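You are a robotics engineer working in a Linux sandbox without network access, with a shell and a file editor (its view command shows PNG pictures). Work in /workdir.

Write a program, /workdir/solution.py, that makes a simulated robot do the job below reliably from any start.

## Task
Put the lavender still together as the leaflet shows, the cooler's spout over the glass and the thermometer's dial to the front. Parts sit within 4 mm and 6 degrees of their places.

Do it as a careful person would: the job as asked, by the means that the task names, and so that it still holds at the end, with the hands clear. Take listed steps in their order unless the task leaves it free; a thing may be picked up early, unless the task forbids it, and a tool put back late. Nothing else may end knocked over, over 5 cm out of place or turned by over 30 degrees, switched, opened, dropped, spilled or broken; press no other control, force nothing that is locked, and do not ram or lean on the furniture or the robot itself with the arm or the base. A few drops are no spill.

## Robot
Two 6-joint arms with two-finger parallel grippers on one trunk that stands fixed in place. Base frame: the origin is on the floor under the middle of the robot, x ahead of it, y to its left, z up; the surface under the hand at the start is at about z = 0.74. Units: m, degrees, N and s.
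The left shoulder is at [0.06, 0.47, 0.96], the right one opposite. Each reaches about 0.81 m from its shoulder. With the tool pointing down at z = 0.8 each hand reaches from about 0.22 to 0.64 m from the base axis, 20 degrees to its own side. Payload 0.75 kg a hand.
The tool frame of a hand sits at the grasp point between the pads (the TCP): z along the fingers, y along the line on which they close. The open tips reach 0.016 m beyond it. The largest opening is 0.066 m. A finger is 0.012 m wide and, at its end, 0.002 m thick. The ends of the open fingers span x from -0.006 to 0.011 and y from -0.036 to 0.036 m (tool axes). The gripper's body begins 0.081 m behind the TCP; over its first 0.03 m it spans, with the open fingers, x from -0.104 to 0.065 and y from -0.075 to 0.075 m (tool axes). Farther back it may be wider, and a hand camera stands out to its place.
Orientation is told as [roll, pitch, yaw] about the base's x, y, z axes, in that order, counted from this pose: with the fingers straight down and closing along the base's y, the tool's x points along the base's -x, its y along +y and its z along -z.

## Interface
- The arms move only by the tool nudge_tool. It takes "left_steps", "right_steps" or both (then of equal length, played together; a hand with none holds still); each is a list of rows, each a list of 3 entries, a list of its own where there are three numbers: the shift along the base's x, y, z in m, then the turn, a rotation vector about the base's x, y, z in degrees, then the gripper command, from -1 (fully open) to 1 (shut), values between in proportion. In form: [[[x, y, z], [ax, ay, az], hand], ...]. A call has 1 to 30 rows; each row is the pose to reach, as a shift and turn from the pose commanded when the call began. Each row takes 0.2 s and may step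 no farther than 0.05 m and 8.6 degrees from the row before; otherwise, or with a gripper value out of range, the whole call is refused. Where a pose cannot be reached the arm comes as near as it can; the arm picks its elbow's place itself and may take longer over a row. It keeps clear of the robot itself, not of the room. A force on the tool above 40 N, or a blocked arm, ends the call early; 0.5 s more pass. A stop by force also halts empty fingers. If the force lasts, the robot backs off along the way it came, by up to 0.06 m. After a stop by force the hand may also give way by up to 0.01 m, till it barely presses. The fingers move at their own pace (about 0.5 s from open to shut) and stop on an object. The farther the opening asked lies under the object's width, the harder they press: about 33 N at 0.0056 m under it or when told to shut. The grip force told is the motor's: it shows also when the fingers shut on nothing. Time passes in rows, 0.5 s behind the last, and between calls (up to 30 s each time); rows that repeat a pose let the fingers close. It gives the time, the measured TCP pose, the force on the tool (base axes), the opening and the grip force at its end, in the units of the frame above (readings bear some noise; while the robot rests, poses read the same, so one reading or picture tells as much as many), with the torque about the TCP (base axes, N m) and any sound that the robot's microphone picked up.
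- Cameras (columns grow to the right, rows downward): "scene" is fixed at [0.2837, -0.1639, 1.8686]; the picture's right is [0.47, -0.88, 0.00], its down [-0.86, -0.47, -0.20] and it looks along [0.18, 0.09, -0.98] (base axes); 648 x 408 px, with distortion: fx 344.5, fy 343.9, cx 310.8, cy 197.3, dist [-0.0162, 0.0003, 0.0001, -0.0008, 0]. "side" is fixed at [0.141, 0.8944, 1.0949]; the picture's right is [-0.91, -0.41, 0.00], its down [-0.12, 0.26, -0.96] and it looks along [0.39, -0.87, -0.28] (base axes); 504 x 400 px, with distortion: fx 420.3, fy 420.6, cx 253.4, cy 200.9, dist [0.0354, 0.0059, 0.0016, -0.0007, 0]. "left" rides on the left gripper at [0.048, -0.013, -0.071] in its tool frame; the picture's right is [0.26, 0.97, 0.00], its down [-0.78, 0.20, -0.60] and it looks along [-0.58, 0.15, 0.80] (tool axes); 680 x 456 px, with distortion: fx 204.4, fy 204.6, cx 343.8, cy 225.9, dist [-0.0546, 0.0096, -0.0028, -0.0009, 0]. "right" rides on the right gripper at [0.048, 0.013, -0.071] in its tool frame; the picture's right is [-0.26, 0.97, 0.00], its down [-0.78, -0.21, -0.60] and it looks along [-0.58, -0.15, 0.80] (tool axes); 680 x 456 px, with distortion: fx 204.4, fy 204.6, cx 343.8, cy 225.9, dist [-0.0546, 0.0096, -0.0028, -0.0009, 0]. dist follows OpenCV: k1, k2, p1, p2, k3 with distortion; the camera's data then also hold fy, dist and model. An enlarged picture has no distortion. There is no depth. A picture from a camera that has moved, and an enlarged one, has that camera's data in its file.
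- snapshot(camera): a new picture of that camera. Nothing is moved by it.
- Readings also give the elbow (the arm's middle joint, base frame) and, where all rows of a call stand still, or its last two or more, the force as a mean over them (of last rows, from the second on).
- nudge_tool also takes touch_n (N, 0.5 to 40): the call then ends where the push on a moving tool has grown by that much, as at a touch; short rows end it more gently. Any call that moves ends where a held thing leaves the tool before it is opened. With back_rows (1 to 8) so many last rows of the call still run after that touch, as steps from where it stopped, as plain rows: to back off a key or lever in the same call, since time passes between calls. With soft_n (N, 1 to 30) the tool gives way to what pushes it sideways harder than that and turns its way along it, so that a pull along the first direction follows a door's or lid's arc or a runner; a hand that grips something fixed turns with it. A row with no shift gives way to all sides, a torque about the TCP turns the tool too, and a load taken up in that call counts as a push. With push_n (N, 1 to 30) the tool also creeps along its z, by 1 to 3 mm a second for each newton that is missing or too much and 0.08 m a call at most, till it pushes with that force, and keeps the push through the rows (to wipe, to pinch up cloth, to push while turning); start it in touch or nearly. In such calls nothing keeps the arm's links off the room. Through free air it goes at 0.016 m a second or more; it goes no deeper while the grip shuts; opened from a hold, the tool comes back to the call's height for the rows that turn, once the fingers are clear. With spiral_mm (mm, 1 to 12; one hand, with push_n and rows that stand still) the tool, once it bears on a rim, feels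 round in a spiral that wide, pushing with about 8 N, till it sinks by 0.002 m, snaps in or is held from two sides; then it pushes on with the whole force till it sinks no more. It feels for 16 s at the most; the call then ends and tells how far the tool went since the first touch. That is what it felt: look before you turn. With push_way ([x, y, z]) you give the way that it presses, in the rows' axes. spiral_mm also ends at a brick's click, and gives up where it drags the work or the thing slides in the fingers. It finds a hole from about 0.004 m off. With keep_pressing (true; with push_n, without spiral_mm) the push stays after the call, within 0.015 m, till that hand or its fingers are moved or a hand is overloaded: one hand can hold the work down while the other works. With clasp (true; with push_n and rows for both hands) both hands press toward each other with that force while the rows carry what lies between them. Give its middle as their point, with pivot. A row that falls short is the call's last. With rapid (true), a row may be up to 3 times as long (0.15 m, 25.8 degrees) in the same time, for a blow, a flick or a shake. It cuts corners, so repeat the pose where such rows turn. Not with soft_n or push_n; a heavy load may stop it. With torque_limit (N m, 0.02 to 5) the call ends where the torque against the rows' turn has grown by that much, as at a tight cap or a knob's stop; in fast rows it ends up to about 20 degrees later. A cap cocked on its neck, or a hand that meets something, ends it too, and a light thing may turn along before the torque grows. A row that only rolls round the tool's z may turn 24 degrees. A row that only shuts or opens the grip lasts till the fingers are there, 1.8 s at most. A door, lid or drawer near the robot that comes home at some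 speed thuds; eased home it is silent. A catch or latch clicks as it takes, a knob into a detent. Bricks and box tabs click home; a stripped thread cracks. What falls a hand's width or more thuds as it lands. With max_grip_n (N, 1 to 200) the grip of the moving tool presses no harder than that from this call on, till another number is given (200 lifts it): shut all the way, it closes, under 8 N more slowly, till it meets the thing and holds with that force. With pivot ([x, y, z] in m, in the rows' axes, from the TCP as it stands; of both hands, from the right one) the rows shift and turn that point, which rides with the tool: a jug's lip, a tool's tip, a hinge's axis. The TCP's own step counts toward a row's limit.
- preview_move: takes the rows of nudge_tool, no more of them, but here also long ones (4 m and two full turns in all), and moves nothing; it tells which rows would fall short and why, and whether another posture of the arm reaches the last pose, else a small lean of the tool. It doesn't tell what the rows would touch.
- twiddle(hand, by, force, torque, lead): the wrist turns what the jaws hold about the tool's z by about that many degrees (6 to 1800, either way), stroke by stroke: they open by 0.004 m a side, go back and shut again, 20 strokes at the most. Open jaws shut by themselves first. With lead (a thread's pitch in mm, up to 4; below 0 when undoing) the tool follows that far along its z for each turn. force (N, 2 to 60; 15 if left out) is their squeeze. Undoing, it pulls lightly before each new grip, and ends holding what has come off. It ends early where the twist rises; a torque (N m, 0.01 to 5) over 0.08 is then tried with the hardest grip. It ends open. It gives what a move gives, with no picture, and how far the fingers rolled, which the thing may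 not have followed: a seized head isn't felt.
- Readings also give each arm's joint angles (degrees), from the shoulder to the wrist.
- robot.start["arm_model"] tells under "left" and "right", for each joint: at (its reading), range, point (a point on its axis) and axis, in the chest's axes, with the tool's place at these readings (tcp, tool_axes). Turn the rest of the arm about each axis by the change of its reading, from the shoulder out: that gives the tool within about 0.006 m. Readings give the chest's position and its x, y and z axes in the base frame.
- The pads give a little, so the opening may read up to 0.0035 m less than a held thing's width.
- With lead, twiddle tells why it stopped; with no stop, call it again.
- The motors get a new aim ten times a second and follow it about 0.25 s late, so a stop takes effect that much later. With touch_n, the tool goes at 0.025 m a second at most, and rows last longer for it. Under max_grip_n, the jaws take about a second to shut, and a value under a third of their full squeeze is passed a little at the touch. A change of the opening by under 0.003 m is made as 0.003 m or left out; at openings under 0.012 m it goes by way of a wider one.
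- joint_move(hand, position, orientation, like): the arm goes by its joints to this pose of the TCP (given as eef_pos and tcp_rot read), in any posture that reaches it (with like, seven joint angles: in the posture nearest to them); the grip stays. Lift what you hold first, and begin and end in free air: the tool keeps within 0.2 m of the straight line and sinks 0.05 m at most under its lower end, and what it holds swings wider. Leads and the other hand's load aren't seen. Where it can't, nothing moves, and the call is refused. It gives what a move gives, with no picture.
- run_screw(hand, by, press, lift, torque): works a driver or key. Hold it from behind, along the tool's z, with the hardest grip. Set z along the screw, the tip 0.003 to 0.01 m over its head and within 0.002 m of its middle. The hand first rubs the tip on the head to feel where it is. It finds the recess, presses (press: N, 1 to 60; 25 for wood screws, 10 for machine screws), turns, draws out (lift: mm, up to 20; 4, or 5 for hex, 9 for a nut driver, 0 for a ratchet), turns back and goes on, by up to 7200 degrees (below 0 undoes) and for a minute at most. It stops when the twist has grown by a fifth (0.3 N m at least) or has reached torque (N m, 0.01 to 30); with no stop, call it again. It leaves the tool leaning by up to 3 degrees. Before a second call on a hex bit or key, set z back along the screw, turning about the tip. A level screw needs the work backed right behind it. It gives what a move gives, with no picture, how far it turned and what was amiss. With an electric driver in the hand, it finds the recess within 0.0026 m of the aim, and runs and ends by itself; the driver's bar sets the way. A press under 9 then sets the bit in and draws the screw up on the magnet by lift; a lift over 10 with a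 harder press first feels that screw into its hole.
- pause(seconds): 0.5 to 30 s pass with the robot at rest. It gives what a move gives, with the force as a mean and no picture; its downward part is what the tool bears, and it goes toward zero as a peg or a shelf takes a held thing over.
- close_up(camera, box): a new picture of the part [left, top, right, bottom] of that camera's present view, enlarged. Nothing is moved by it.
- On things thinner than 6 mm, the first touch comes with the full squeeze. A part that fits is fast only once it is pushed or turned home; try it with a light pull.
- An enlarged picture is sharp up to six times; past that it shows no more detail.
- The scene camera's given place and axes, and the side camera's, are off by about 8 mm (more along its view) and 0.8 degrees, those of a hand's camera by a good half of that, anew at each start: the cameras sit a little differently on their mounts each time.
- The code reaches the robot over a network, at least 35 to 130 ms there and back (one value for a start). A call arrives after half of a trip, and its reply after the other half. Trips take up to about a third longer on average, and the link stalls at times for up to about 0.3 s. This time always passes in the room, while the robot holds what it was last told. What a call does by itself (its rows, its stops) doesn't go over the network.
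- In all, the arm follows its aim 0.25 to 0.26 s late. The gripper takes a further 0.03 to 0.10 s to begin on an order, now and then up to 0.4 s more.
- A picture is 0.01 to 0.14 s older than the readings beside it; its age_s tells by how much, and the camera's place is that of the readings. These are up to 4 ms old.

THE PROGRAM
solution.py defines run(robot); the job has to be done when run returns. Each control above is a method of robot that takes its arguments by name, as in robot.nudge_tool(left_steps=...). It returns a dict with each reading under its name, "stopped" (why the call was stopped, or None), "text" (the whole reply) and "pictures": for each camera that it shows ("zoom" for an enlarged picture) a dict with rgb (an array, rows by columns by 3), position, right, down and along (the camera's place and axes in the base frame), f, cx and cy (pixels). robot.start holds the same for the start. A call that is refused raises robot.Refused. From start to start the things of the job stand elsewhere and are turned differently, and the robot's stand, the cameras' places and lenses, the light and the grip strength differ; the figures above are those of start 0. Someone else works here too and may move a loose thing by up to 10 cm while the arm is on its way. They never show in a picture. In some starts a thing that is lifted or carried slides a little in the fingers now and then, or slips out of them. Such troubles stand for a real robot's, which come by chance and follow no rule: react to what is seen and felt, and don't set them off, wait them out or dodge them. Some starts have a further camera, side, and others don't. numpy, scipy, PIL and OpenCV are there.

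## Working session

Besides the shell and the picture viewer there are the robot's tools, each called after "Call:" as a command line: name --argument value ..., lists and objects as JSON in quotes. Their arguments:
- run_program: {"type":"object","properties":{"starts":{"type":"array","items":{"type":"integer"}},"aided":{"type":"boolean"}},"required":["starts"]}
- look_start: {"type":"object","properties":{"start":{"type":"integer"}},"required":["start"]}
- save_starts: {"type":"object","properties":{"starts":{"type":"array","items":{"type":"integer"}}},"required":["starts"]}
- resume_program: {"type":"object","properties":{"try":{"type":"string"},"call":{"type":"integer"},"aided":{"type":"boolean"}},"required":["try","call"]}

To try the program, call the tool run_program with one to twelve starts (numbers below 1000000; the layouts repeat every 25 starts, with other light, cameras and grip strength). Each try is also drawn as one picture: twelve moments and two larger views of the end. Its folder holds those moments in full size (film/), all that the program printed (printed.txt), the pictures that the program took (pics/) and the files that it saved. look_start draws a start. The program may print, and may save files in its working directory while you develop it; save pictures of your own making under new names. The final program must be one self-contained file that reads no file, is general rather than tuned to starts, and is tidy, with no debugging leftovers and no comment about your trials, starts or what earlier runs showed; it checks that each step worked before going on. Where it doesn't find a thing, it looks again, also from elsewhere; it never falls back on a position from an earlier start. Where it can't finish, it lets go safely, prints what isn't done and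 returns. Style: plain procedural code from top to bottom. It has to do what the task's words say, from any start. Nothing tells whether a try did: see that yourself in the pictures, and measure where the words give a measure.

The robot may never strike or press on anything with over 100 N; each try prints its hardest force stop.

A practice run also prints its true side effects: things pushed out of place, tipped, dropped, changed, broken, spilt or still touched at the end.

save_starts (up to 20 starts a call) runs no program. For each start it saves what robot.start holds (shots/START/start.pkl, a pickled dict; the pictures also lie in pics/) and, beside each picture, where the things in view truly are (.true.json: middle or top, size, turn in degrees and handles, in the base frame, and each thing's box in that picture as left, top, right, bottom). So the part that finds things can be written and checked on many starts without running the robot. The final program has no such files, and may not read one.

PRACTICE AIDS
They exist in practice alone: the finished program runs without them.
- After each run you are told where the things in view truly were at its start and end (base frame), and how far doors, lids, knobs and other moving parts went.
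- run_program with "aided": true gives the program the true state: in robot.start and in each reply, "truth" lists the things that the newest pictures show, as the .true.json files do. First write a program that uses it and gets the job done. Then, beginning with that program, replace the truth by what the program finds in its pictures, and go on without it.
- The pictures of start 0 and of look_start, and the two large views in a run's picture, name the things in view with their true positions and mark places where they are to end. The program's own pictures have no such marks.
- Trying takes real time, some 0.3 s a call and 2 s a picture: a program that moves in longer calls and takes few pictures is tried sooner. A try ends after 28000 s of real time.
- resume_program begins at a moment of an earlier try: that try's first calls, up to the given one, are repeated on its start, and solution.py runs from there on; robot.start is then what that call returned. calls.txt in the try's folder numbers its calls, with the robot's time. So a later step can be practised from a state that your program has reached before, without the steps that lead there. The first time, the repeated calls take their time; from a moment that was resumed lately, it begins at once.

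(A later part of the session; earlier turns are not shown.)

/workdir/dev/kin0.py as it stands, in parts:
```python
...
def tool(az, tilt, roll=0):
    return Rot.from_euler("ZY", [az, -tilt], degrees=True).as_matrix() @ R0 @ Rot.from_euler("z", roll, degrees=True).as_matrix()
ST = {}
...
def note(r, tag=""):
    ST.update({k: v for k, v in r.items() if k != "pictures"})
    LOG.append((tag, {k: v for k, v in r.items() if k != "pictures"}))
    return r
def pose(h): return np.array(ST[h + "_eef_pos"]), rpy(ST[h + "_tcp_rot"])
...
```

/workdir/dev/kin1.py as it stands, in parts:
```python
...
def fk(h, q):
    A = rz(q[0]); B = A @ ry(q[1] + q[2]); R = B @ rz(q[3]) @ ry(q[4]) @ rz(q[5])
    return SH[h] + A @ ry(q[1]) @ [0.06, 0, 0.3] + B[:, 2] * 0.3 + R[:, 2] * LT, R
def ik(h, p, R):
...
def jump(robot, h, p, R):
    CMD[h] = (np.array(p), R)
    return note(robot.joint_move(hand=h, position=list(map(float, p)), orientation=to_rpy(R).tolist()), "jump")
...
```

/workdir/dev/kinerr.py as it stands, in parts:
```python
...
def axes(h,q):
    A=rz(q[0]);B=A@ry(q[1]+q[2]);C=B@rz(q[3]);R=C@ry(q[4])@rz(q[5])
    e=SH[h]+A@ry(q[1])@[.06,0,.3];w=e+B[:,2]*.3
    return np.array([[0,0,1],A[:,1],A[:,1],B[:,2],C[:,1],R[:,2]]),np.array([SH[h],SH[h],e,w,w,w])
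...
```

Call:
run_program --starts '[0,4,7]'

```text
start 0: the program ran to its end; ended at 209 s after 112 calls; force stops 0; side effects: al neck is still touched; picture: runs/009_start0/film.png
truly, at the start (base frame, m): spirit burner middle [0.653, 0.38, 0.761], turned -104.0 degrees; stove ring middle [0.402, 0.441, 0.769], turned -100.0 degrees; still pot middle [0.421, 0.23, 0.784], turned 3.0 degrees; still column middle [0.548, 0.336, 0.765], turned -92.0 degrees; lavender sieve middle [0.439, -0.481, 0.771], turned -122.0 degrees; onion dome middle [0.619, 0.237, 0.783], turned -111.0 degrees; catch glass middle [0.573, -0.422, 0.766], turned -92.0 degrees; cooler pedestal middle [0.454, -0.355, 0.777], turned -90.0 degrees; cooler bucket middle [0.485, -0.253, 0.782], turned -93.0 degrees; cooling coil middle [0.375, -0.304, 0.792], turned -88.0 degrees; swan neck pipe middle [0.668, -0.373, 0.821], turned -98.0 degrees; dial thermometer middle [0.687, -0.243, 0.788], turned -98.0 degrees
truly, at the end (base frame, m): spirit burner middle [0.653, 0.38, 0.761], turned -104.0 degrees; stove ring middle [0.402, 0.441, 0.769], turned -100.0 degrees; still pot middle [0.421, 0.23, 0.784], turned 3.0 degrees; still column middle [0.548, 0.336, 0.765], turned -92.0 degrees; lavender sieve middle [0.439, -0.481, 0.771], turned -122.0 degrees; onion dome middle [0.619, 0.237, 0.783], turned -111.0 degrees; catch glass middle [0.573, -0.422, 0.766], turned -92.0 degrees; cooler pedestal middle [0.454, -0.355, 0.777], turned -90.0 degrees; cooler bucket middle [0.485, -0.253, 0.782], turned -93.0 degrees; cooling coil middle [0.375, -0.304, 0.792], turned -88.0 degrees; swan neck pipe middle [0.668, -0.373, 0.821], turned -98.0 degrees; dial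 thermometer middle [0.687, -0.243, 0.788], turned -98.0 degrees; pipe rest middle [0.67, -0.355, 0.79], turned -98.0 degrees; leaflet middle [0.854, 0.257, 0.873], turned -82.0 degrees
{'at': [50.42, 7.72, 0.0, 84.1, -0.02, 89.07, 50.1], 'range': [[-175.0, 175.0], [-104.0, 70.0], [0.0, 0.0], [2.0, 178.0], [-175.0, 175.0], [-105.0, 126.0], [-175.0, 175.0]], 'point': [[0.06, -0.47, -0.048], [0.06, -0.47, 0.0], [0.06, -0.47, 0.0], [0.1233, -0.3935, 0.2893], [0.2507, -0.2394, 0.2829], [0.3143, -0.1624, 0.2798], [0.3133, -0.1636, 0.175]], 'axis': [[0.0, 0.0, 1.0], [-0.7707, 0.6372, 0.0], [0.0, 0.0, 0.0], [-0.7707, 0.6372, 0.0], [0.6369, 0.7703, -0.0317], [-0.7707, 0.6372, -0.0003], [-0.0096, -0.0121, -0.9999]], 'slides': [False, False, False, False, False, False, False], 'tcp': [0.3125, -0.1648, 0.08], 'tool_axes': [[-1.0, -0.0048, 0.0089], [-0.0049, 0.9999, -0.0121], [-0.0088, -0.0121, -0.9999]]}

start 4: the program ran to its end; ended at 207 s after 112 calls; force stops 0; side effects: al neck is still touched; picture: runs/009_start4/film.png
truly, at the start (base frame, m): spirit burner middle [0.654, 0.44, 0.761], turned -64.0 degrees; stove ring middle [0.368, 0.396, 0.769], turned -105.0 degrees; still pot middle [0.413, 0.234, 0.784], turned 21.0 degrees; still column middle [0.511, 0.403, 0.765], turned -86.0 degrees; lavender sieve middle [0.425, -0.478, 0.771], turned -109.0 degrees; onion dome middle [0.624, 0.28, 0.783], turned -130.0 degrees; catch glass middle [0.587, -0.491, 0.766], turned -91.0 degrees; cooler pedestal middle [0.505, -0.37, 0.777], turned -74.0 degrees; cooler bucket middle [0.397, -0.221, 0.782], turned -97.0 degrees; cooling coil middle [0.4, -0.333, 0.792], turned -58.0 degrees; swan neck pipe middle [0.719, -0.305, 0.821], turned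 -66.0 degrees; dial thermometer middle [0.666, -0.186, 0.788], turned -66.0 degrees
truly, at the end (base frame, m): spirit burner middle [0.654, 0.44, 0.761], turned -64.0 degrees; stove ring middle [0.368, 0.396, 0.769], turned -105.0 degrees; still pot middle [0.453, 0.325, 0.784], turned 22.0 degrees; still column middle [0.511, 0.403, 0.765], turned -86.0 degrees; lavender sieve middle [0.425, -0.478, 0.771], turned -109.0 degrees; onion dome middle [0.624, 0.28, 0.783], turned -130.0 degrees; catch glass middle [0.587, -0.491, 0.766], turned -91.0 degrees; cooler pedestal middle [0.505, -0.37, 0.777], turned -74.0 degrees; cooler bucket middle [0.397, -0.221, 0.782], turned -97.0 degrees; cooling coil middle [0.4, -0.333, 0.792], turned -58.0 degrees; swan neck pipe middle [0.719, -0.306, 0.821], turned -66.0 degrees; dial thermometer middle [0.666, -0.186, 0.788], turned -66.0 degrees; pipe rest middle [0.712, -0.29, 0.79], turned -66.0 degrees; leaflet middle [0.898, 0.274, 0.873], turned -86.0 degrees
{'at': [52.62, 19.41, 0.0, 74.07, 0.01, 87.51, 52.38], 'range': [[-175.0, 175.0], [-104.0, 70.0], [0.0, 0.0], [2.0, 178.0], [-175.0, 175.0], [-105.0, 126.0], [-175.0, 175.0]], 'point': [[0.06, -0.47, -0.0481], [0.06, -0.47, 0.0], [0.06, -0.47, 0.0], [0.1546, -0.3462, 0.2632], [0.2758, -0.1875, 0.2511], [0.3364, -0.1082, 0.245], [0.3353, -0.1096, 0.1403]], 'axis': [[0.0, 0.0, 1.0], [-0.7946, 0.6071, 0.0], [0.0, 0.0, 0.0], [-0.7946, 0.6071, 0.0], [0.606, 0.7932, -0.0606], [-0.7946, 0.6071, 0.0002], [-0.0106, -0.0136, -0.9999]], 'slides': [False, False, False, False, False, False, False], 'tcp': [0.3344, -0.1109, 0.0453], 'tool_axes': [[-0.9999, -0.0033, 0.0098], [-0.0034, 0.9999, -0.0135], [-0.0098, -0.0136, -0.9999]]}

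start 7: the program ran to its end; ended at 207 s after 112 calls; force stops 0; side effects: none; picture: runs/009_start7/film.png
truly, at the start (base frame, m): spirit burner middle [0.701, 0.386, 0.761], turned -91.0 degrees; stove ring middle [0.459, 0.426, 0.769], turned -122.0 degrees; still pot middle [0.432, 0.25, 0.784], turned 29.0 degrees; still column middle [0.599, 0.401, 0.765], turned -101.0 degrees; lavender sieve middle [0.347, -0.402, 0.771], turned -57.0 degrees; onion dome middle [0.615, 0.235, 0.783], turned -97.0 degrees; catch glass middle [0.644, -0.444, 0.766], turned -107.0 degrees; cooler pedestal middle [0.568, -0.35, 0.777], turned -116.0 degrees; cooler bucket middle [0.365, -0.211, 0.782], turned -80.0 degrees; cooling coil middle [0.449, -0.309, 0.792], turned -88.0 degrees; swan neck pipe middle [0.658, -0.267, 0.821], turned -95.0 degrees; dial thermometer middle [0.668, -0.136, 0.788], turned -95.0 degrees; pipe rest middle [0.659, -0.249, 0.79], turned -95.0 degrees
truly, at the end (base frame, m): spirit burner middle [0.701, 0.386, 0.761], turned -91.0 degrees; stove ring middle [0.459, 0.426, 0.769], turned -122.0 degrees; still pot middle [0.432, 0.25, 0.784], turned 29.0 degrees; still column middle [0.599, 0.401, 0.765], turned -101.0 degrees; lavender sieve middle [0.347, -0.402, 0.771], turned -57.0 degrees; onion dome middle [0.615, 0.235, 0.783], turned -97.0 degrees; catch glass middle [0.644, -0.444, 0.766], turned -107.0 degrees; cooler pedestal middle [0.568, -0.35, 0.777], turned -116.0 degrees; cooler bucket middle [0.365, -0.211, 0.782], turned -80.0 degrees; cooling coil middle [0.449, -0.309, 0.792], turned -88.0 degrees; swan neck pipe middle [0.677, -0.238, 0.763], turned -86.0 degrees; dial thermometer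 middle [0.666, -0.136, 0.788], turned -94.0 degrees; pipe rest middle [0.658, -0.249, 0.79], turned -94.0 degrees; leaflet middle [0.848, 0.278, 0.873], turned -89.0 degrees
{'at': [42.55, 14.72, 0.0, 81.84, -0.02, 84.42, 42.3], 'range': [[-175.0, 175.0], [-104.0, 70.0], [0.0, 0.0], [2.0, 178.0], [-175.0, 175.0], [-105.0, 126.0], [-175.0, 175.0]], 'point': [[0.06, -0.47, -0.0481], [0.06, -0.47, 0.0], [0.06, -0.47, 0.0], [0.1586, -0.3795, 0.275], [0.305, -0.2452, 0.2522], [0.3782, -0.178, 0.2408], [0.3769, -0.1792, 0.1361]], 'axis': [[0.0, 0.0, 1.0], [-0.6762, 0.7367, 0.0], [0.0, 0.0, 0.0], [-0.6762, 0.7367, 0.0], [0.7319, 0.6718, -0.1141], [-0.6762, 0.7367, -0.0003], [-0.0122, -0.0117, -0.9999]], 'slides': [False, False, False, False, False, False, False], 'tcp': [0.3758, -0.1803, 0.0411], 'tool_axes': [[-0.9999, -0.0035, 0.0115], [-0.0036, 0.9999, -0.0116], [-0.0114, -0.0117, -0.9999]]}
```

```bash
cd /workdir && cat > dev/ident_an.py <<'E'
exec(open('dev/base.py').read());exec(open('dev/kin0.py').read());exec(open('dev/kin1.py').read())
for s in (0,4,7):
    REC=pickle.load(open(f'runs/009_start{s}/ident.pkl','rb'))
    for h in ('left','right'):
        print(s,h)
        for k in range(6):
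            R=[r for r in REC if r[1]==k and r[2]==h and r[0]=='move']
            e=np.array([r[5]-r[3] for r in R])/DEG;dq=np.array([r[5]-r[4] for r in R])/DEG
            up=np.ma.array(e,mask=dq<.4);dn=np.ma.array(e,mask=dq>-.4)
            print(' ',np.round(R[0][3]/DEG).astype(int),'sag',np.array((up.mean(0)+dn.mean(0))/2),'band',np.array((dn.mean(0)-up.mean(0))/2),'sd',np.array(np.hypot(up.std(0),dn.std(0))/1.41))
REC=pickle.load(open(f'runs/009_start0/ident.pkl','rb'))
for r in REC:
    if r[1]==0 and r[2]=='left': print(r[0],(r[5]-r[3])/DEG,'' if r[4] is None else (r[5]-r[4])/DEG,r[6]['t'],r[6]['left_contact_force'])
E
python dev/ident_an.py
```

```text
0 left
  [-20  34  75   1  42  -1] sag [-0.09  1.24  0.37  0.11  0.19 -0.09] band [0.1  0.87 0.4  0.04 0.27 0.08] sd [0.13 0.16 0.32 0.29 0.17 0.28]
  [-14  21  73 -26  46  38] sag [0.04 1.06 0.63 0.1  0.1  0.04] band [0.16 0.83 0.28 0.19 0.18 0.1 ] sd [0.11 0.04 0.2  0.17 0.24 0.24]
  [-27  44  54  54  31 -62] sag [ 0.01  1.56  0.45 -0.39  0.24  0.32] band [ 0.14  0.91  0.14 -0.25  0.07 -0.18] sd [0.09 0.14 0.39 0.54 0.16 0.58]
  [-21   9 105  -1  42   1] sag [ 0.11  0.91  0.45 -0.04  0.09  0.02] band [0.15 0.63 0.38 0.15 0.18 0.1 ] sd [0.09 0.06 0.18 0.16 0.16 0.18]
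  [-21  -4 126  -1  51   1] sag [0.06 0.61 0.51 0.01 0.04 0.09] band [0.07 0.46 0.4  0.16 0.18 0.04] sd [0.16 0.12 0.19 0.2  0.14 0.29]
  [-10  28  90 -45  47  76] sag [-0.06  1.15  0.34  0.37  0.06 -0.29] band [0.19 0.78 0.23 0.09 0.15 0.12] sd [0.11 0.14 0.15 0.19 0.13 0.22]
0 right
  [19 34 75  1 42 -1] sag [-0.13  1.22  0.47  0.01  0.07 -0.12] band [0.06 0.86 0.34 0.14 0.21 0.13] sd [0.09 0.13 0.19 0.29 0.19 0.33]
  [ 15  21  73  24  46 -36] sag [ 0.04  1.17  0.62 -0.32  0.07  0.04] band [0.15 0.74 0.28 0.17 0.2  0.13] sd [0.09 0.15 0.17 0.19 0.14 0.16]
  [ 26  44  54 -52  31  60] sag [ 0.03  1.37  0.55  0.29  0.02 -0.09] band [ 0.06  1.02  0.24  0.03  0.14 -0.02] sd [0.12 0.09 0.27 0.27 0.34 0.33]
  [ 20   9 105  -1  42   1] sag [-0.09  0.93  0.27  0.06  0.32 -0.1 ] band [0.18 0.59 0.23 0.08 0.17 0.06] sd [0.11 0.15 0.13 0.3  0.32 0.29]
  [ 20  -4 126  -1  51   1] sag [-0.02  0.62  0.41  0.01  0.07 -0.02] band [0.12 0.49 0.42 0.22 0.2  0.17] sd [0.09 0.13 0.14 0.26 0.13 0.26]
  [  9  28  90  43  47 -77] sag [ 0.01  1.1   0.61 -0.16 -0.1  -0.01] band [0.11 0.8  0.43 0.25 0.1  0.11] sd [0.1  0.13 0.12 0.19 0.14 0.2 ]
4 left
  [-20  34  75   1  42  -1] sag [ 0.04  1.27  0.39  0.15  0.28 -0.1 ] band [0.12 0.92 0.52 0.11 0.26 0.13] sd [0.09 0.13 0.37 0.19 0.3  0.2 ]
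  [-14  21  73 -26  46  38] sag [-0.03  1.24  0.51  0.1   0.1   0.06] band [0.16 0.7  0.29 0.22 0.22 0.23] sd [0.16 0.06 0.15 0.22 0.15 0.28]
  [-27  44  54  54  31 -62] sag [ 0.03  1.6   0.28 -0.27  0.09  0.06] band [0.14 1.03 0.12 0.03 0.17 0.2 ] sd [0.09 0.32 0.42 0.51 0.13 0.5 ]
  [-21   9 105  -1  42   1] sag [-0.03  0.8   0.55  0.09  0.18 -0.13] band [0.14 0.69 0.33 0.18 0.15 0.03] sd [0.08 0.14 0.21 0.16 0.2  0.1 ]
  [-21  -4 126  -1  51   1] sag [ 0.05  0.65  0.38 -0.03  0.01  0.07] band [0.24 0.46 0.46 0.14 0.24 0.19] sd [0.1  0.16 0.1  0.21 0.18 0.22]
  [-10  28  90 -45  47  76] sag [0.05 1.12 0.47 0.18 0.04 0.04] band [0.16 0.76 0.48 0.1  0.12 0.1 ] sd [0.07 0.12 0.25 0.2  0.21 0.22]
4 right
  [19 34 75  1 42 -1] sag [-0.07  1.13  0.65 -0.01  0.11 -0.13] band [0.15 0.88 0.58 0.13 0.28 0.05] sd [0.11 0.14 0.19 0.2  0.17 0.16]
  [ 15  21  73  24  46 -36] sag [ 0.02  1.13  0.51 -0.17  0.14 -0.02] band [0.13 0.81 0.35 0.15 0.36 0.17] sd [0.12 0.18 0.37 0.24 0.23 0.2 ]
  [ 26  44  54 -52  31  60] sag [-0.04  1.41  0.67  0.02  0.01  0.15] band [0.1  0.94 0.32 0.17 0.21 0.01] sd [0.09 0.19 0.38 0.46 0.17 0.41]
  [ 20   9 105  -1  42   1] sag [-0.01  0.88  0.36  0.    0.16 -0.09] band [0.18 0.68 0.29 0.1  0.25 0.02] sd [0.1  0.11 0.2  0.18 0.37 0.23]
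  [ 20  -4 126  -1  51   1] sag [ 0.03  0.58  0.37 -0.05  0.14  0.04] band [0.13 0.39 0.51 0.12 0.26 0.03] sd [0.09 0.1  0.12 0.19 0.1  0.18]
  [  9  28  90  43  47 -77] sag [-0.02  1.04  0.47 -0.26 -0.03 -0.01] band [0.18 0.8  0.49 0.29 0.4  0.09] sd [0.12 0.1  0.23 0.2  0.23 0.26]
7 left
  [-20  34  75   1  42  -1] sag [ 0.01  1.22  0.48  0.06  0.15 -0.01] band [0.16 0.9  0.4  0.06 0.18 0.04] sd [0.07 0.08 0.2  0.09 0.21 0.15]
  [-14  21  73 -26  46  38] sag [-0.02  1.2   0.44  0.11  0.24 -0.02] band [0.16 0.82 0.42 0.24 0.29 0.16] sd [0.06 0.11 0.23 0.13 0.23 0.23]
  [-27  44  54  54  31 -62] sag [ 0.01  1.38  0.59 -0.18 -0.04  0.  ] band [ 0.12  0.99  0.47 -0.01  0.16  0.08] sd [0.05 0.09 0.15 0.23 0.12 0.22]
  [-21   9 105  -1  42   1] sag [-0.02  0.96  0.37  0.03  0.15 -0.05] band [0.17 0.71 0.43 0.22 0.1  0.05] sd [0.08 0.08 0.11 0.13 0.12 0.08]
  [-21  -4 126  -1  51   1] sag [ 0.02  0.6   0.49  0.09  0.   -0.03] band [0.2  0.55 0.46 0.1  0.27 0.08] sd [0.1  0.07 0.11 0.17 0.12 0.18]
  [-10  28  90 -45  47  76] sag [-0.05  1.09  0.46  0.21  0.03  0.04] band [0.14 0.81 0.45 0.21 0.21 0.2 ] sd [0.08 0.09 0.12 0.15 0.13 0.26]
7 right
  [19 34 75  1 42 -1] sag [ 0.02  1.18  0.48 -0.06  0.2  -0.  ] band [0.11 0.89 0.49 0.2  0.13 0.22] sd [0.09 0.07 0.21 0.25 0.22 0.15]
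  [ 15  21  73  24  46 -36] sag [ 0.01  1.13  0.57 -0.09  0.05 -0.08] band [0.16 0.85 0.44 0.28 0.16 0.18] sd [0.06 0.11 0.18 0.18 0.23 0.21]
  [ 26  44  54 -52  31  60] sag [ 0.02  1.33  0.63  0.23  0.14 -0.1 ] band [ 0.09  0.96  0.36 -0.01  0.07  0.03] sd [0.07 0.08 0.2  0.26 0.15 0.26]
  [ 20   9 105  -1  42   1] sag [-0.01  0.83  0.57  0.01  0.06 -0.07] band [0.19 0.68 0.38 0.17 0.21 0.14] sd [0.07 0.06 0.12 0.18 0.18 0.15]
  [ 20  -4 126  -1  51   1] sag [ 0.06  0.63  0.41 -0.04  0.07  0.13] band [0.13 0.55 0.43 0.19 0.26 0.02] sd [0.1  0.07 0.11 0.17 0.19 0.23]
  [  9  28  90  43  47 -77] sag [-0.    1.12  0.5  -0.17  0.04 -0.05] band [0.17 0.8  0.39 0.2  0.22 0.14] sd [0.07 0.07 0.09 0.08 0.14 0.17]
jump [ 0.2   0.29  0.31 -0.15  0.1   0.11]  1.9 [1.2, 0.3, 3.2]
move [ 0.29  0.36 -0.06 -0.38  0.4   0.43] [-0.39  1.23  0.72  0.72 -0.44 -0.69] 5.0 [1.1, 0.2, 2.9]
move [-0.05  1.91  1.24 -0.14 -0.34  0.08] [ 0.66 -0.85 -1.1  -1.56  1.06  1.45] 6.3 [0.7, -0.8, -5.0]
move [-0.01  0.25  1.01  0.18 -0.07 -0.1 ] [ 0.03  0.74 -0.23  0.33  0.27 -1.97] 7.5 [-9.4, 3.4, -0.5]
move [-0.16  2.45 -0.4   0.21  0.43 -0.71] [-1.14 -0.2   1.    1.83 -1.29  1.19] 8.7 [13.3, -5.0, -1.8]
move [-0.16  0.38  0.94  0.61 -0.22 -0.13] [-0.01  0.33 -1.07 -1.4   1.15  0.58] 10.7 [-8.7, 3.0, 0.5]
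move [-0.39  2.36 -0.29  0.4   0.44 -0.4 ] [ 0.78 -0.41  1.17  1.59 -1.14 -2.06] 12.7 [13.0, -5.5, -2.3]
move [ 0.2   2.07  0.17  0.02 -0.16  0.14] [-0.41 -0.3   0.46 -0.39  1.2   2.33] 14.8 [9.5, -4.3, -2.1]
move [-0.15  0.31  0.9  -0.05  0.57  0.07] [ 0.65  0.64 -1.67 -1.87 -1.07 -1.87] 16.8 [-9.5, 3.2, -0.1]
move [-0.16  2.28  0.2   0.24  0.55 -0.26] [ 0.5  -1.63 -1.9   2.99 -0.92 -1.23] 19.0 [7.6, -2.4, -3.1]
move [-0.03  0.53 -0.06  0.21  0.05 -0.15] [-1.87  3.06  4.54 -3.63  3.1   3.72] 21.0 [0.0, 0.0, 3.1]
move [-0.04  1.91  0.47  0.03  0.34  0.2 ] [-0.02 -3.43  0.53 -0.18 -3.31 -3.25] 23.0 [9.2, -4.2, -2.1]
move [-0.2   0.41  0.62 -0.11  0.29 -0.23] [ 1.84  3.31 -4.65  3.46  3.55  3.18] 25.1 [-11.0, 4.3, -0.3]
pause [-0.22  0.46  0.52  0.04  0.34 -0.35]  26.7 [-10.2, 3.4, -0.3]
pause [-0.2   0.51  0.43  0.02  0.27 -0.31]  30.3 [-7.2, 1.9, -0.5]
```

```bash
cd /workdir && cat > dev/ident2.py <<'E'
QC = {}
def both(robot, seqs, **kw):
    args = {}
    for h, qs in seqs.items():
        p0, Ra = fk(h, QC[h])
        args[h + "_steps"] = [[(fk(h, q)[0] - p0).tolist(), Rot.from_matrix(fk(h, q)[1] @ Ra.T).as_rotvec(degrees=True).tolist(), -1] for q in qs]
        QC[h] = qs[-1]
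    return note(robot.nudge_tool(**args, **kw))
def run(robot):
    np.set_printoptions(suppress=True, precision=2, linewidth=200)
    note(robot.start)
    h = "left"
    jump(robot, "right", [0.15, -0.25, 1.15], tool(70, 0))
    p = np.array([0.53, 0.085, 0.95]); R = tool(-40, 35)
    jump(robot, h, p, R); QC[h] = t = ik(h, p, R)
    out = open("log.txt", "w")
    def show(tag):
        print(tag, "%.1f" % ST["t"], "q-t", (ik(h, *pose(h)) - t) * 57.3, "c-t", (QC[h] - t) * 57.3, "mm", (pose(h)[0] - p) * 1000, file=out)
    show("jump")
    c = t - np.radians([0, 1.15, .5, 0, .13, 0])
    b = np.radians([.15, .85, .45, .2, .22, .15])
    both(robot, {h: [c + b * 2, c + b * 2, c - b, c - b, c, c]}); show("centre")
    for n in (1, 1, 1, 3, 3, 3, 10, 10, 10):
        both(robot, {h: [c] * n}); show("still%d" % n)
    for i in range(8):
        both(robot, {h: [c + 1e-4 * (i % 2)] * 2}); show("tiny")
    for i in range(8):
        both(robot, {h: [c + b * .5, c, c]}); show("blip")
    for i in range(12):
        both(robot, {h: [c + b + np.radians(.05) * i] * 2}); show("creep")
    for i in range(8):
        both(robot, {h: [c - b * 3] * 2 + [c + b] * 3}); show("same")
    for i in range(8):
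        both(robot, {h: [c - b * 3] * 2 + [c + b] * 10}); show("samelong")
    for i in range(6):
        both(robot, {h: [c - b * 3] * 2 + [c + b] * 2}, touch_n=30); show("touch")
    for i in range(6):
        jump(robot, h, *fk(h, c - b * 3)); jump(robot, h, *fk(h, c + b)); QC[h] = c + b; show("joint")
    print(ST["text"], file=out)
    r = note(robot.preview_move(left_steps=[[[0, 0, 0.01], [0, 0, 0], -1]]))
    print(r["text"], file=out)
E
cat dev/kin0.py dev/kin1.py dev/ident2.py > solution.py
```

```text
(no output)
```

Call:
run_program --starts '[0]'

```text
start 0: the program crashed; ended at 50 s after 41 calls; force stops 0; side effects: none; picture: runs/010_start0/film.png
truly, at the start (base frame, m): spirit burner middle [0.653, 0.38, 0.761], turned -104.0 degrees; stove ring middle [0.402, 0.441, 0.769], turned -100.0 degrees; still pot middle [0.421, 0.23, 0.784], turned 3.0 degrees; still column middle [0.548, 0.336, 0.765], turned -92.0 degrees; lavender sieve middle [0.439, -0.481, 0.771], turned -122.0 degrees; onion dome middle [0.619, 0.237, 0.783], turned -111.0 degrees; catch glass middle [0.573, -0.422, 0.766], turned -92.0 degrees; cooler pedestal middle [0.454, -0.355, 0.777], turned -90.0 degrees; cooler bucket middle [0.485, -0.253, 0.782], turned -93.0 degrees; cooling coil middle [0.375, -0.304, 0.792], turned -88.0 degrees; swan neck pipe middle [0.668, -0.373, 0.821], turned -98.0 degrees; dial thermometer middle [0.687, -0.243, 0.788], turned -98.0 degrees
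truly, at the end (base frame, m): spirit burner middle [0.653, 0.38, 0.761], turned -104.0 degrees; stove ring middle [0.402, 0.441, 0.769], turned -100.0 degrees; still pot middle [0.421, 0.23, 0.784], turned 3.0 degrees; still column middle [0.548, 0.336, 0.765], turned -92.0 degrees; lavender sieve middle [0.439, -0.481, 0.771], turned -122.0 degrees; onion dome middle [0.619, 0.237, 0.783], turned -111.0 degrees; catch glass middle [0.573, -0.422, 0.766], turned -92.0 degrees; cooler pedestal middle [0.454, -0.355, 0.777], turned -90.0 degrees; cooler bucket middle [0.485, -0.253, 0.782], turned -93.0 degrees; cooling coil middle [0.375, -0.304, 0.792], turned -88.0 degrees; swan neck pipe middle [0.668, -0.373, 0.821], turned -98.0 degrees; dial thermometer middle [0.687, -0.243, 0.788], turned -98.0 degrees; leaflet middle [0.854, 0.257, 0.873], turned -82.0 degrees
Traceback (most recent call last):
  File "solution.py", line 92, in run
    both(robot, {h: [c - b * 3] * 2 + [c + b] * 3}); show("same")
    ~~~~^^^^^^^^^^^^^^^^^^^^^^^^^^^^^^^^^^^^^^^^^^^
  File "solution.py", line 68, in both
    return note(robot.nudge_tool(**args, **kw))
                ~~~~~~~~~~~~~~~~^^^^^^^^^^^^^^
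Refused: row 1 steps farther than a row can; nothing moved
```

```bash
cd /workdir && cat runs/010_start0/log.txt
```

```text
jump 3.4 q-t [-0.03  0.4   0.27 -0.09  0.23 -0.12] c-t [0. 0. 0. 0. 0. 0.] mm [-1.8  0.8 -6.6]
centre 5.2 q-t [ 0.16  0.23 -0.38  0.13  0.14 -0.22] c-t [ 0.   -1.15 -0.5   0.   -0.13  0.  ] mm [ 2.1  0.8 -0.1]
still1 6.1 q-t [ 0.15  0.22 -0.35  0.14  0.13 -0.23] c-t [ 0.   -1.15 -0.5   0.   -0.13  0.  ] mm [ 2.   0.8 -0.1]
still1 6.9 q-t [ 0.14  0.21 -0.31  0.14  0.1  -0.24] c-t [ 0.   -1.15 -0.5   0.   -0.13  0.  ] mm [ 1.9  0.8 -0.2]
still1 7.7 q-t [ 0.13  0.19 -0.28  0.15  0.09 -0.25] c-t [ 0.   -1.15 -0.5   0.   -0.13  0.  ] mm [ 1.8  0.8 -0.2]
still3 8.9 q-t [ 0.15  0.18 -0.26  0.05  0.08 -0.08] c-t [ 0.   -1.15 -0.5   0.   -0.13  0.  ] mm [ 1.7  0.8 -0.2]
still3 10.1 q-t [ 0.1   0.16 -0.23  0.24  0.07 -0.26] c-t [ 0.   -1.15 -0.5   0.   -0.13  0.  ] mm [ 1.6  0.8 -0.2]
still3 11.3 q-t [ 0.1   0.14 -0.21  0.25  0.07 -0.28] c-t [ 0.   -1.15 -0.5   0.   -0.13  0.  ] mm [ 1.5  0.8 -0.1]
still10 14.0 q-t [ 0.08  0.15 -0.29  0.26  0.24 -0.3 ] c-t [ 0.   -1.15 -0.5   0.   -0.13  0.  ] mm [1.3 0.8 0. ]
still10 16.6 q-t [ 0.07  0.13 -0.28  0.27  0.24 -0.31] c-t [ 0.   -1.15 -0.5   0.   -0.13  0.  ] mm [1.2 0.8 0.1]
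still10 19.3 q-t [ 0.06  0.09 -0.23  0.28  0.24 -0.33] c-t [ 0.   -1.15 -0.5   0.   -0.13  0.  ] mm [1.  0.8 0.2]
tiny 20.3 q-t [ 0.06  0.04 -0.11  0.28  0.07 -0.33] c-t [ 0.   -1.15 -0.5   0.   -0.13  0.  ] mm [1.  0.8 0.2]
tiny 21.3 q-t [ 0.05  0.02 -0.1   0.29  0.07 -0.34] c-t [ 0.01 -1.14 -0.49  0.01 -0.12  0.01] mm [0.9 0.8 0.3]
tiny 22.3 q-t [ 0.05  0.02 -0.1   0.29  0.07 -0.34] c-t [ 0.   -1.15 -0.5   0.   -0.13  0.  ] mm [0.9 0.8 0.3]
tiny 23.3 q-t [ 0.05  0.02 -0.11  0.29  0.09 -0.34] c-t [ 0.01 -1.14 -0.49  0.01 -0.12  0.01] mm [0.9 0.8 0.4]
tiny 24.3 q-t [ 0.05  0.02 -0.11  0.29  0.09 -0.34] c-t [ 0.   -1.15 -0.5   0.   -0.13  0.  ] mm [0.9 0.8 0.4]
tiny 25.4 q-t [ 0.05  0.05 -0.1   0.29  0.15 -0.35] c-t [ 0.01 -1.14 -0.49  0.01 -0.12  0.01] mm [ 0.7  0.9 -0.1]
tiny 26.4 q-t [ 0.04  0.03 -0.07  0.3   0.14 -0.36] c-t [ 0.   -1.15 -0.5   0.   -0.13  0.  ] mm [ 0.6  0.9 -0.1]
tiny 27.4 q-t [ 0.04  0.02 -0.08  0.3   0.15 -0.36] c-t [ 0.01 -1.14 -0.49  0.01 -0.12  0.01] mm [0.6 0.9 0. ]
blip 28.6 q-t [ 0.01  0.01 -0.19  0.17  0.28 -0.29] c-t [ 0.   -1.15 -0.5   0.   -0.13  0.  ] mm [0.3 0.4 0.7]
blip 29.8 q-t [ 0.01 -0.03 -0.16  0.17  0.19 -0.29] c-t [ 0.   -1.15 -0.5   0.   -0.13  0.  ] mm [0.4 0.3 1.1]
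blip 31.0 q-t [ 0.    0.01 -0.29  0.17  0.18 -0.3 ] c-t [ 0.   -1.15 -0.5   0.   -0.13  0.  ] mm [ 0.8 -0.1  1.6]
blip 32.3 q-t [ 0.02 -0.03 -0.09  0.16  0.02 -0.27] c-t [ 0.   -1.15 -0.5   0.   -0.13  0.  ] mm [0.6 0.2 0.9]
blip 33.5 q-t [ 0.07 -0.01 -0.09  0.12  0.19 -0.2 ] c-t [ 0.   -1.15 -0.5   0.   -0.13  0.  ] mm [0.5 0.9 0.3]
blip 34.7 q-t [ 0.05  0.01 -0.22  0.3   0.6  -0.36] c-t [ 0.   -1.15 -0.5   0.   -0.13  0.  ] mm [0.1 1.4 0.2]
blip 35.9 q-t [ 0.03  0.    0.14  0.02 -0.14 -0.31] c-t [ 0.   -1.15 -0.5   0.   -0.13  0.  ] mm [ 0.1  0.4 -0.7]
blip 37.1 q-t [0.02 0.02 0.12 0.05 0.06 0.06] c-t [ 0.   -1.15 -0.5   0.   -0.13  0.  ] mm [-0.3  0.7 -1.2]
creep 38.2 q-t [ 0.04 -0.    0.6   0.26 -0.    0.  ] c-t [ 0.15 -0.3  -0.05  0.2   0.09  0.15] mm [-1.3  2.4 -4.2]
creep 39.2 q-t [ 0.12  0.    0.63  0.1  -0.03  0.28] c-t [ 0.2  -0.25  0.    0.25  0.14  0.2 ] mm [-1.   2.8 -4.4]
creep 40.2 q-t [ 0.15  0.05  0.64  0.15 -0.    0.34] c-t [ 0.25 -0.2   0.05  0.3   0.19  0.25] mm [-0.9  3.2 -5.1]
creep 41.2 q-t [ 0.13  0.1   0.71  0.4  -0.01  0.22] c-t [ 0.3  -0.15  0.1   0.35  0.24  0.3 ] mm [-0.9  3.6 -6. ]
creep 42.2 q-t [ 0.21  0.23  0.75  0.24 -0.08  0.49] c-t [ 0.35 -0.1   0.15  0.4   0.29  0.35] mm [-0.6  4.  -7.5]
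creep 43.2 q-t [ 0.19  0.25  0.85  0.64 -0.12  0.26] c-t [ 0.4  -0.05  0.2   0.45  0.34  0.4 ] mm [-0.4  4.8 -8.4]
creep 44.2 q-t [ 0.18  0.31  0.95  0.65 -0.08  0.24] c-t [0.45 0.   0.25 0.5  0.39 0.45] mm [-0.9  5.1 -9.8]
creep 45.3 q-t [0.41 0.48 0.94 0.8  0.16 0.17] c-t [0.5  0.05 0.3  0.55 0.44 0.5 ] mm [  0.3   7.7 -12. ]
creep 46.3 q-t [0.46 0.49 0.97 0.76 0.22 0.24] c-t [0.55 0.1  0.35 0.6  0.49 0.55] mm [  0.3   8.2 -12.4]
creep 47.3 q-t [0.45 0.59 0.91 0.77 0.28 0.22] c-t [0.6  0.15 0.4  0.65 0.54 0.6 ] mm [  0.3   8.1 -13.2]
creep 48.3 q-t [0.43 0.6  0.93 1.09 0.44 0.14] c-t [0.65 0.2  0.45 0.7  0.59 0.65] mm [  0.2   8.9 -13.7]
creep 49.4 q-t [0.46 0.61 0.99 1.06 0.37 0.18] c-t [0.7  0.25 0.5  0.75 0.64 0.7 ] mm [  0.3   9.1 -14.1]
```

```bash
cd /workdir && python - <<'E'
s=open('dev/ident2.py').read()
a=s.index('    for n in (1, 1');b=s.index('    for i in range(8):\n        both(robot, {h: [c - b * 3] * 2 + [c + b] * 3')
s=s[:a]+s[b:]
s=s.replace('b * 3','b * 1.8')
s=s.replace('''    print(ST["text"]''','''    for i in range(12):
        QC[h] = c + b + np.radians(.05) * i; jump(robot, h, *fk(h, QC[h])); show("jcreep")
    for i in range(6):
        QC[h] = c - b * 1.5 * (-1) ** i; jump(robot, h, *fk(h, QC[h])); show("jflip")
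    for i in range(6):
        QC[h] = c; jump(robot, h, *fk(h, QC[h])); show("jstill")
    for t_ in (.5, 2, 10, 30):
        note(robot.pause(seconds=t_)); show("pause")
    print(ST["text"]''')
open('dev/ident2.py','w').write(s)
E
cat dev/kin0.py dev/kin1.py dev/ident2.py > solution.py
```

```text
(no output)
```

Call:
run_program --starts '[0]'

```text
start 0: the program ran to its end; ended at 142 s after 66 calls; force stops 0; side effects: none; picture: runs/011_start0/film.png
truly, at the start (base frame, m): spirit burner middle [0.653, 0.38, 0.761], turned -104.0 degrees; stove ring middle [0.402, 0.441, 0.769], turned -100.0 degrees; still pot middle [0.421, 0.23, 0.784], turned 3.0 degrees; still column middle [0.548, 0.336, 0.765], turned -92.0 degrees; lavender sieve middle [0.439, -0.481, 0.771], turned -122.0 degrees; onion dome middle [0.619, 0.237, 0.783], turned -111.0 degrees; catch glass middle [0.573, -0.422, 0.766], turned -92.0 degrees; cooler pedestal middle [0.454, -0.355, 0.777], turned -90.0 degrees; cooler bucket middle [0.485, -0.253, 0.782], turned -93.0 degrees; cooling coil middle [0.375, -0.304, 0.792], turned -88.0 degrees; swan neck pipe middle [0.668, -0.373, 0.821], turned -98.0 degrees; dial thermometer middle [0.687, -0.243, 0.788], turned -98.0 degrees
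truly, at the end (base frame, m): spirit burner middle [0.653, 0.38, 0.761], turned -104.0 degrees; stove ring middle [0.402, 0.441, 0.769], turned -100.0 degrees; still pot middle [0.421, 0.23, 0.784], turned 3.0 degrees; still column middle [0.548, 0.336, 0.765], turned -92.0 degrees; lavender sieve middle [0.439, -0.481, 0.771], turned -122.0 degrees; onion dome middle [0.619, 0.237, 0.783], turned -111.0 degrees; catch glass middle [0.573, -0.422, 0.766], turned -92.0 degrees; cooler pedestal middle [0.454, -0.355, 0.777], turned -90.0 degrees; cooler bucket middle [0.485, -0.253, 0.782], turned -93.0 degrees; cooling coil middle [0.375, -0.304, 0.792], turned -88.0 degrees; swan neck pipe middle [0.668, -0.373, 0.821], turned -98.0 degrees; dial thermometer middle [0.687, -0.243, 0.788], turned -98.0 degrees; leaflet middle [0.854, 0.257, 0.873], turned -82.0 degrees
```

```bash
cd /workdir && cat runs/011_start0/log.txt | sed 's/c-t \[[^]]*\]//'
```

```text
jump 3.4 q-t [ 0.01  0.55 -0.14 -0.18  0.79 -0.1 ]  mm [-1.6  0.9 -6.4]
centre 5.2 q-t [ 0.11  0.04  0.16  0.01 -0.41 -0.16]  mm [ 1.1  0.6 -0.8]
same 6.8 q-t [-0.09 -0.07  0.29  0.05  0.19  0.21]  mm [-1.9  0.4 -1.6]
same 8.5 q-t [-0.04  0.16  0.06  0.17  0.37  0.17]  mm [-1.1  0.8 -2.9]
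same 10.1 q-t [ 0.26  0.26 -0.43 -0.11  0.38  0.62]  mm [ 2.1  1.5 -0.4]
same 11.7 q-t [ 0.   -0.07  0.26  0.12  0.11  0.24]  mm [-0.9  1.1 -1.3]
same 13.3 q-t [ 0.03 -0.01  0.46  0.1   0.05  0.28]  mm [-1.3  1.7 -3.2]
same 14.9 q-t [-0.11  0.21 -0.38 -0.15  0.57  0.27]  mm [-1.  -1.1 -0.7]
same 16.6 q-t [-0.15 -0.36  0.54  0.18 -0.08 -0.02]  mm [-2.3  0.3  0.2]
same 18.2 q-t [-0.1   0.4  -0.38  0.2   0.18  0.09]  mm [ 0.4 -1.1 -1.9]
samelong 21.2 q-t [ 0.01  0.07  0.83 -0.12 -0.5   0.35]  mm [-1.7  1.2 -5.6]
samelong 24.2 q-t [-0.05  0.09  0.36  0.47 -0.16 -0.07]  mm [-0.5  1.1 -3.2]
samelong 27.2 q-t [-0.05  0.38 -0.35  0.54  0.46 -0.04]  mm [ 0.5  0.5 -2.5]
samelong 30.3 q-t [-0.08  0.39 -0.48  0.56  0.28 -0.09]  mm [ 1.1 -0.4 -1.3]
samelong 33.4 q-t [ 0.12  0.07 -0.17 -0.09  0.41  0.17]  mm [ 0.3  1.1 -0.3]
samelong 36.4 q-t [-0.08 -0.6   1.19  0.08 -0.19 -0.12]  mm [-3.8  2.2 -1.7]
samelong 39.4 q-t [-0.08 -0.31  1.19  0.3  -0.39 -0.21]  mm [-3.1  2.3 -4.4]
samelong 42.5 q-t [ 0.02  0.12  0.29  0.21  0.09 -0.06]  mm [-0.7  1.5 -3.5]
touch 46.4 q-t [ 0.11 -0.18  0.24  0.05  0.23  0.22]  mm [-0.5  2.  -0.3]
touch 50.4 q-t [ 0.19  0.36 -0.63  0.06  0.47  0.19]  mm [ 2.3  0.9 -0.3]
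touch 54.3 q-t [ 0.02  0.68 -1.33  0.13  0.85  0.08]  mm [ 2.6 -1.5  0.5]
touch 58.3 q-t [-0.14  0.61 -0.73  0.51  0.61 -0.42]  mm [ 0.7 -1.  -2.6]
touch 62.2 q-t [-0.21  0.6  -0.9   0.41  0.5  -0.4 ]  mm [ 0.9 -2.4 -1. ]
touch 66.2 q-t [ 0.02  0.23 -0.96 -0.17  1.43  0.46]  mm [-0.3 -0.1  1.5]
joint 67.9 q-t [-0.05  0.1   0.03  0.   -0.03  0.28]  mm [-0.4 -0.4 -1.2]
joint 69.7 q-t [-0.02  0.24 -0.01  0.1   0.37 -0.  ]  mm [-0.8  0.7 -3.2]
joint 71.4 q-t [-0.07 -0.1   0.33  0.06 -0.23 -0.09]  mm [-0.9  0.  -0.8]
joint 73.1 q-t [-0.1   0.09 -0.04  0.24  0.14 -0.26]  mm [-0.5 -0.2 -1. ]
joint 74.9 q-t [-0.04 -0.04  0.25  0.14 -0.11  0.19]  mm [-0.6  0.4 -1.1]
joint 76.6 q-t [-0.11 -0.05  0.28  0.61  0.06 -0.31]  mm [-0.9  1.  -1.6]
jcreep 77.4 q-t [-0.04  0.14  0.35  0.4   0.2  -0.09]  mm [-1.3  1.7 -4.4]
jcreep 78.2 q-t [ 0.01  0.12  0.39  0.36  0.18 -0.01]  mm [-1.1  2.1 -4.4]
jcreep 79.0 q-t [ 0.02  0.15  0.37  0.35  0.18 -0.  ]  mm [-1.   2.1 -4.5]
jcreep 79.9 q-t [0.1  0.21 0.33 0.35 0.25 0.15]  mm [-0.5  2.8 -5.1]
jcreep 80.7 q-t [0.17 0.27 0.32 0.36 0.3  0.29]  mm [-0.1  3.5 -5.7]
jcreep 81.5 q-t [0.21 0.24 0.7  0.4  0.04 0.37]  mm [-0.5  4.4 -7.6]
jcreep 82.3 q-t [ 0.27  0.26  0.79  0.5  -0.06  0.34]  mm [ 0.   5.1 -8.2]
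jcreep 83.2 q-t [0.48 0.38 0.78 0.34 0.23 0.65]  mm [ 0.5  7.1 -9.9]
jcreep 84.0 q-t [0.45 0.43 0.83 0.84 0.13 0.08]  mm [  1.1   7.7 -10.6]
jcreep 84.8 q-t [ 0.47  0.41  1.03  0.83 -0.07  0.1 ]  mm [  0.9   8.  -11.5]
jcreep 85.6 q-t [0.47 0.59 0.97 1.22 0.61 0.07]  mm [  0.1   9.8 -14.2]
jcreep 86.4 q-t [0.47 0.61 1.   1.22 0.57 0.07]  mm [  0.1   9.8 -14.5]
jflip 87.3 q-t [-0.11 -0.36 -0.26 -0.11 -0.18 -0.25]  mm [ 0.4 -2.1  6. ]
jflip 88.2 q-t [ 0.06  0.53  0.13  0.28  0.43 -0.16]  mm [-0.7  2.2 -7.4]
jflip 89.0 q-t [-0.05 -0.22 -0.47 -0.   -0.11 -0.29]  mm [ 1.4 -1.9  5.9]
jflip 89.9 q-t [0.06 0.41 0.44 0.22 0.05 0.39]  mm [-0.9  2.2 -7.5]
jflip 90.8 q-t [-0.03 -0.28 -0.4  -0.07 -0.22 -0.46]  mm [ 1.5 -1.8  6.3]
jflip 91.6 q-t [0.05 0.46 0.39 0.09 0.05 0.32]  mm [-1.   1.8 -7.7]
jstill 92.4 q-t [ 0.02  0.52  0.17 -0.15  0.12  0.14]  mm [-1.   0.6 -6.9]
jstill 93.3 q-t [ 0.02  0.48  0.2  -0.15  0.03  0.14]  mm [-0.9  0.5 -6.5]
jstill 94.1 q-t [-0.    0.47  0.19 -0.14  0.04  0.11]  mm [-1.   0.4 -6.4]
jstill 94.9 q-t [ 0.01  0.47  0.13 -0.15  0.1   0.12]  mm [-0.9  0.4 -6.1]
jstill 95.7 q-t [ 0.01  0.41  0.23 -0.15 -0.04  0.13]  mm [-0.9  0.4 -5.9]
jstill 96.5 q-t [ 0.02  0.43  0.15 -0.16  0.03  0.15]  mm [-0.7  0.4 -5.6]
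pause 97.6 q-t [ 0.02  0.44  0.07 -0.16  0.1   0.14]  mm [-0.6  0.3 -5.3]
pause 100.2 q-t [ 0.01  0.32  0.17 -0.15  0.01  0.12]  mm [-0.8  0.3 -4.6]
pause 110.8 q-t [ 0.04  0.24  0.03 -0.19  0.03  0.18]  mm [-0.2  0.2 -2.8]
pause 141.4 q-t [ 0.06 -0.03  0.03 -0.21 -0.1   0.2 ]  mm [0.2 0.  0.3]
t: 141.4
left_eef_pos: [0.5302, 0.085, 0.9503]
left_tcp_rot: [-0.1, -35.1, -40.0]
left_contact_force: [1.5, -0.7, -1.3]
left_mean force: [1.17, -0.93, -0.72]
left_wrist_torque: [0.05, -0.03, -0.02]
left_width: 0.066
left_gripper_force: 0.0
left_joint angles: [39.1, 30.2, 0.0, 74.3, 1.0, 40.4, -1.6]
left_elbow: [0.217, 0.3419, 1.1888]
right_eef_pos: [0.1502, -0.2497, 1.1465]
right_tcp_rot: [0.1, 0.6, 69.7]
right_contact_force: [-0.4, 0.4, -0.5]
right_mean force: [0.02, 0.07, 0.03]
right_wrist_torque: [0.0, -0.04, -0.01]
right_width: 0.066
right_gripper_force: 0.1
right_joint angles: [67.6, -20.2, 0.0, 93.9, 0.1, 106.9, -2.1]
right_elbow: [0.042, -0.5139, 1.2623]
chest position: [0.0, 0.0, 0.9601]
chest axes: [[1.0, 0.0, 0.0], [0.0, 1.0, 0.0], [0.0, 0.0, 1.0]]
every row is in reach
```

```bash
cd /workdir && cat > dev/sagfit.py <<'E'
exec(open('dev/kinerr.py').read().split("if __name__")[0])
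def lev(h,q):
    a,o=axes(h,q);p,R=fk(h,q)
    L=lambda c,n:(np.cross(c-o,[0,0,-1.])*a).sum(1)*(np.arange(6)<n)
    return np.array([L(o[2],2),L(o[3],3),L(p,6)]).T
X=[];Y=[];S=[]
for s in (0,4,7):
    for r in pickle.load(open(f'runs/009_start{s}/ident.pkl','rb')):
        if r[0]=='move' and r[1]<6: X.append(lev(r[2],r[3]));Y.append((r[5]-r[3])/DEG);S.append(np.where(abs(r[5]-r[4])>.5*DEG,np.sign(r[5]-r[4]),0))
X,Y,S=map(np.array,(X,Y,S))
for j in range(6):
    m=S[:,j]!=0
    for cols in ([0,1,2],[1,2],[2]):
        A=np.c_[X[m,j][:,cols],-S[m,j],-S[m,j]*abs(X[m,j,2])]
        x=np.linalg.lstsq(A,Y[m,j],rcond=1e-4)[0];print(j+1,cols,x,'res',(Y[m,j]-A@x).std().round(3))
E
python dev/sagfit.py
```

```text
1 [0, 1, 2] [0.   0.   0.   0.14 0.  ] res 0.114
1 [1, 2] [0.   0.   0.14 0.  ] res 0.114
1 [2] [0.   0.14 0.  ] res 0.114
2 [0, 1, 2] [0.61 0.26 1.58 0.1  1.26] res 0.141
2 [1, 2] [-0.16  2.12  0.09  1.25] res 0.142
2 [2] [1.99 0.09 1.25] res 0.142
3 [0, 1, 2] [ 0.    1.43  0.24  0.66 -0.75] res 0.256
3 [1, 2] [ 1.43  0.24  0.66 -0.75] res 0.256
3 [2] [ 1.29  0.64 -0.7 ] res 0.259
4 [0, 1, 2] [ 0.   -0.    2.64  0.13 -0.16] res 0.282
4 [1, 2] [ 0.    2.64  0.13 -0.16] res 0.282
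4 [2] [ 2.64  0.13 -0.16] res 0.282
5 [0, 1, 2] [0.   0.   1.31 0.19 0.11] res 0.225
5 [1, 2] [0.   1.31 0.19 0.11] res 0.225
5 [2] [1.31 0.19 0.11] res 0.225
6 [0, 1, 2] [0.   0.   0.   0.11 0.  ] res 0.285
6 [1, 2] [0.   0.   0.11 0.  ] res 0.285
6 [2] [0.   0.11 0.  ] res 0.285
```

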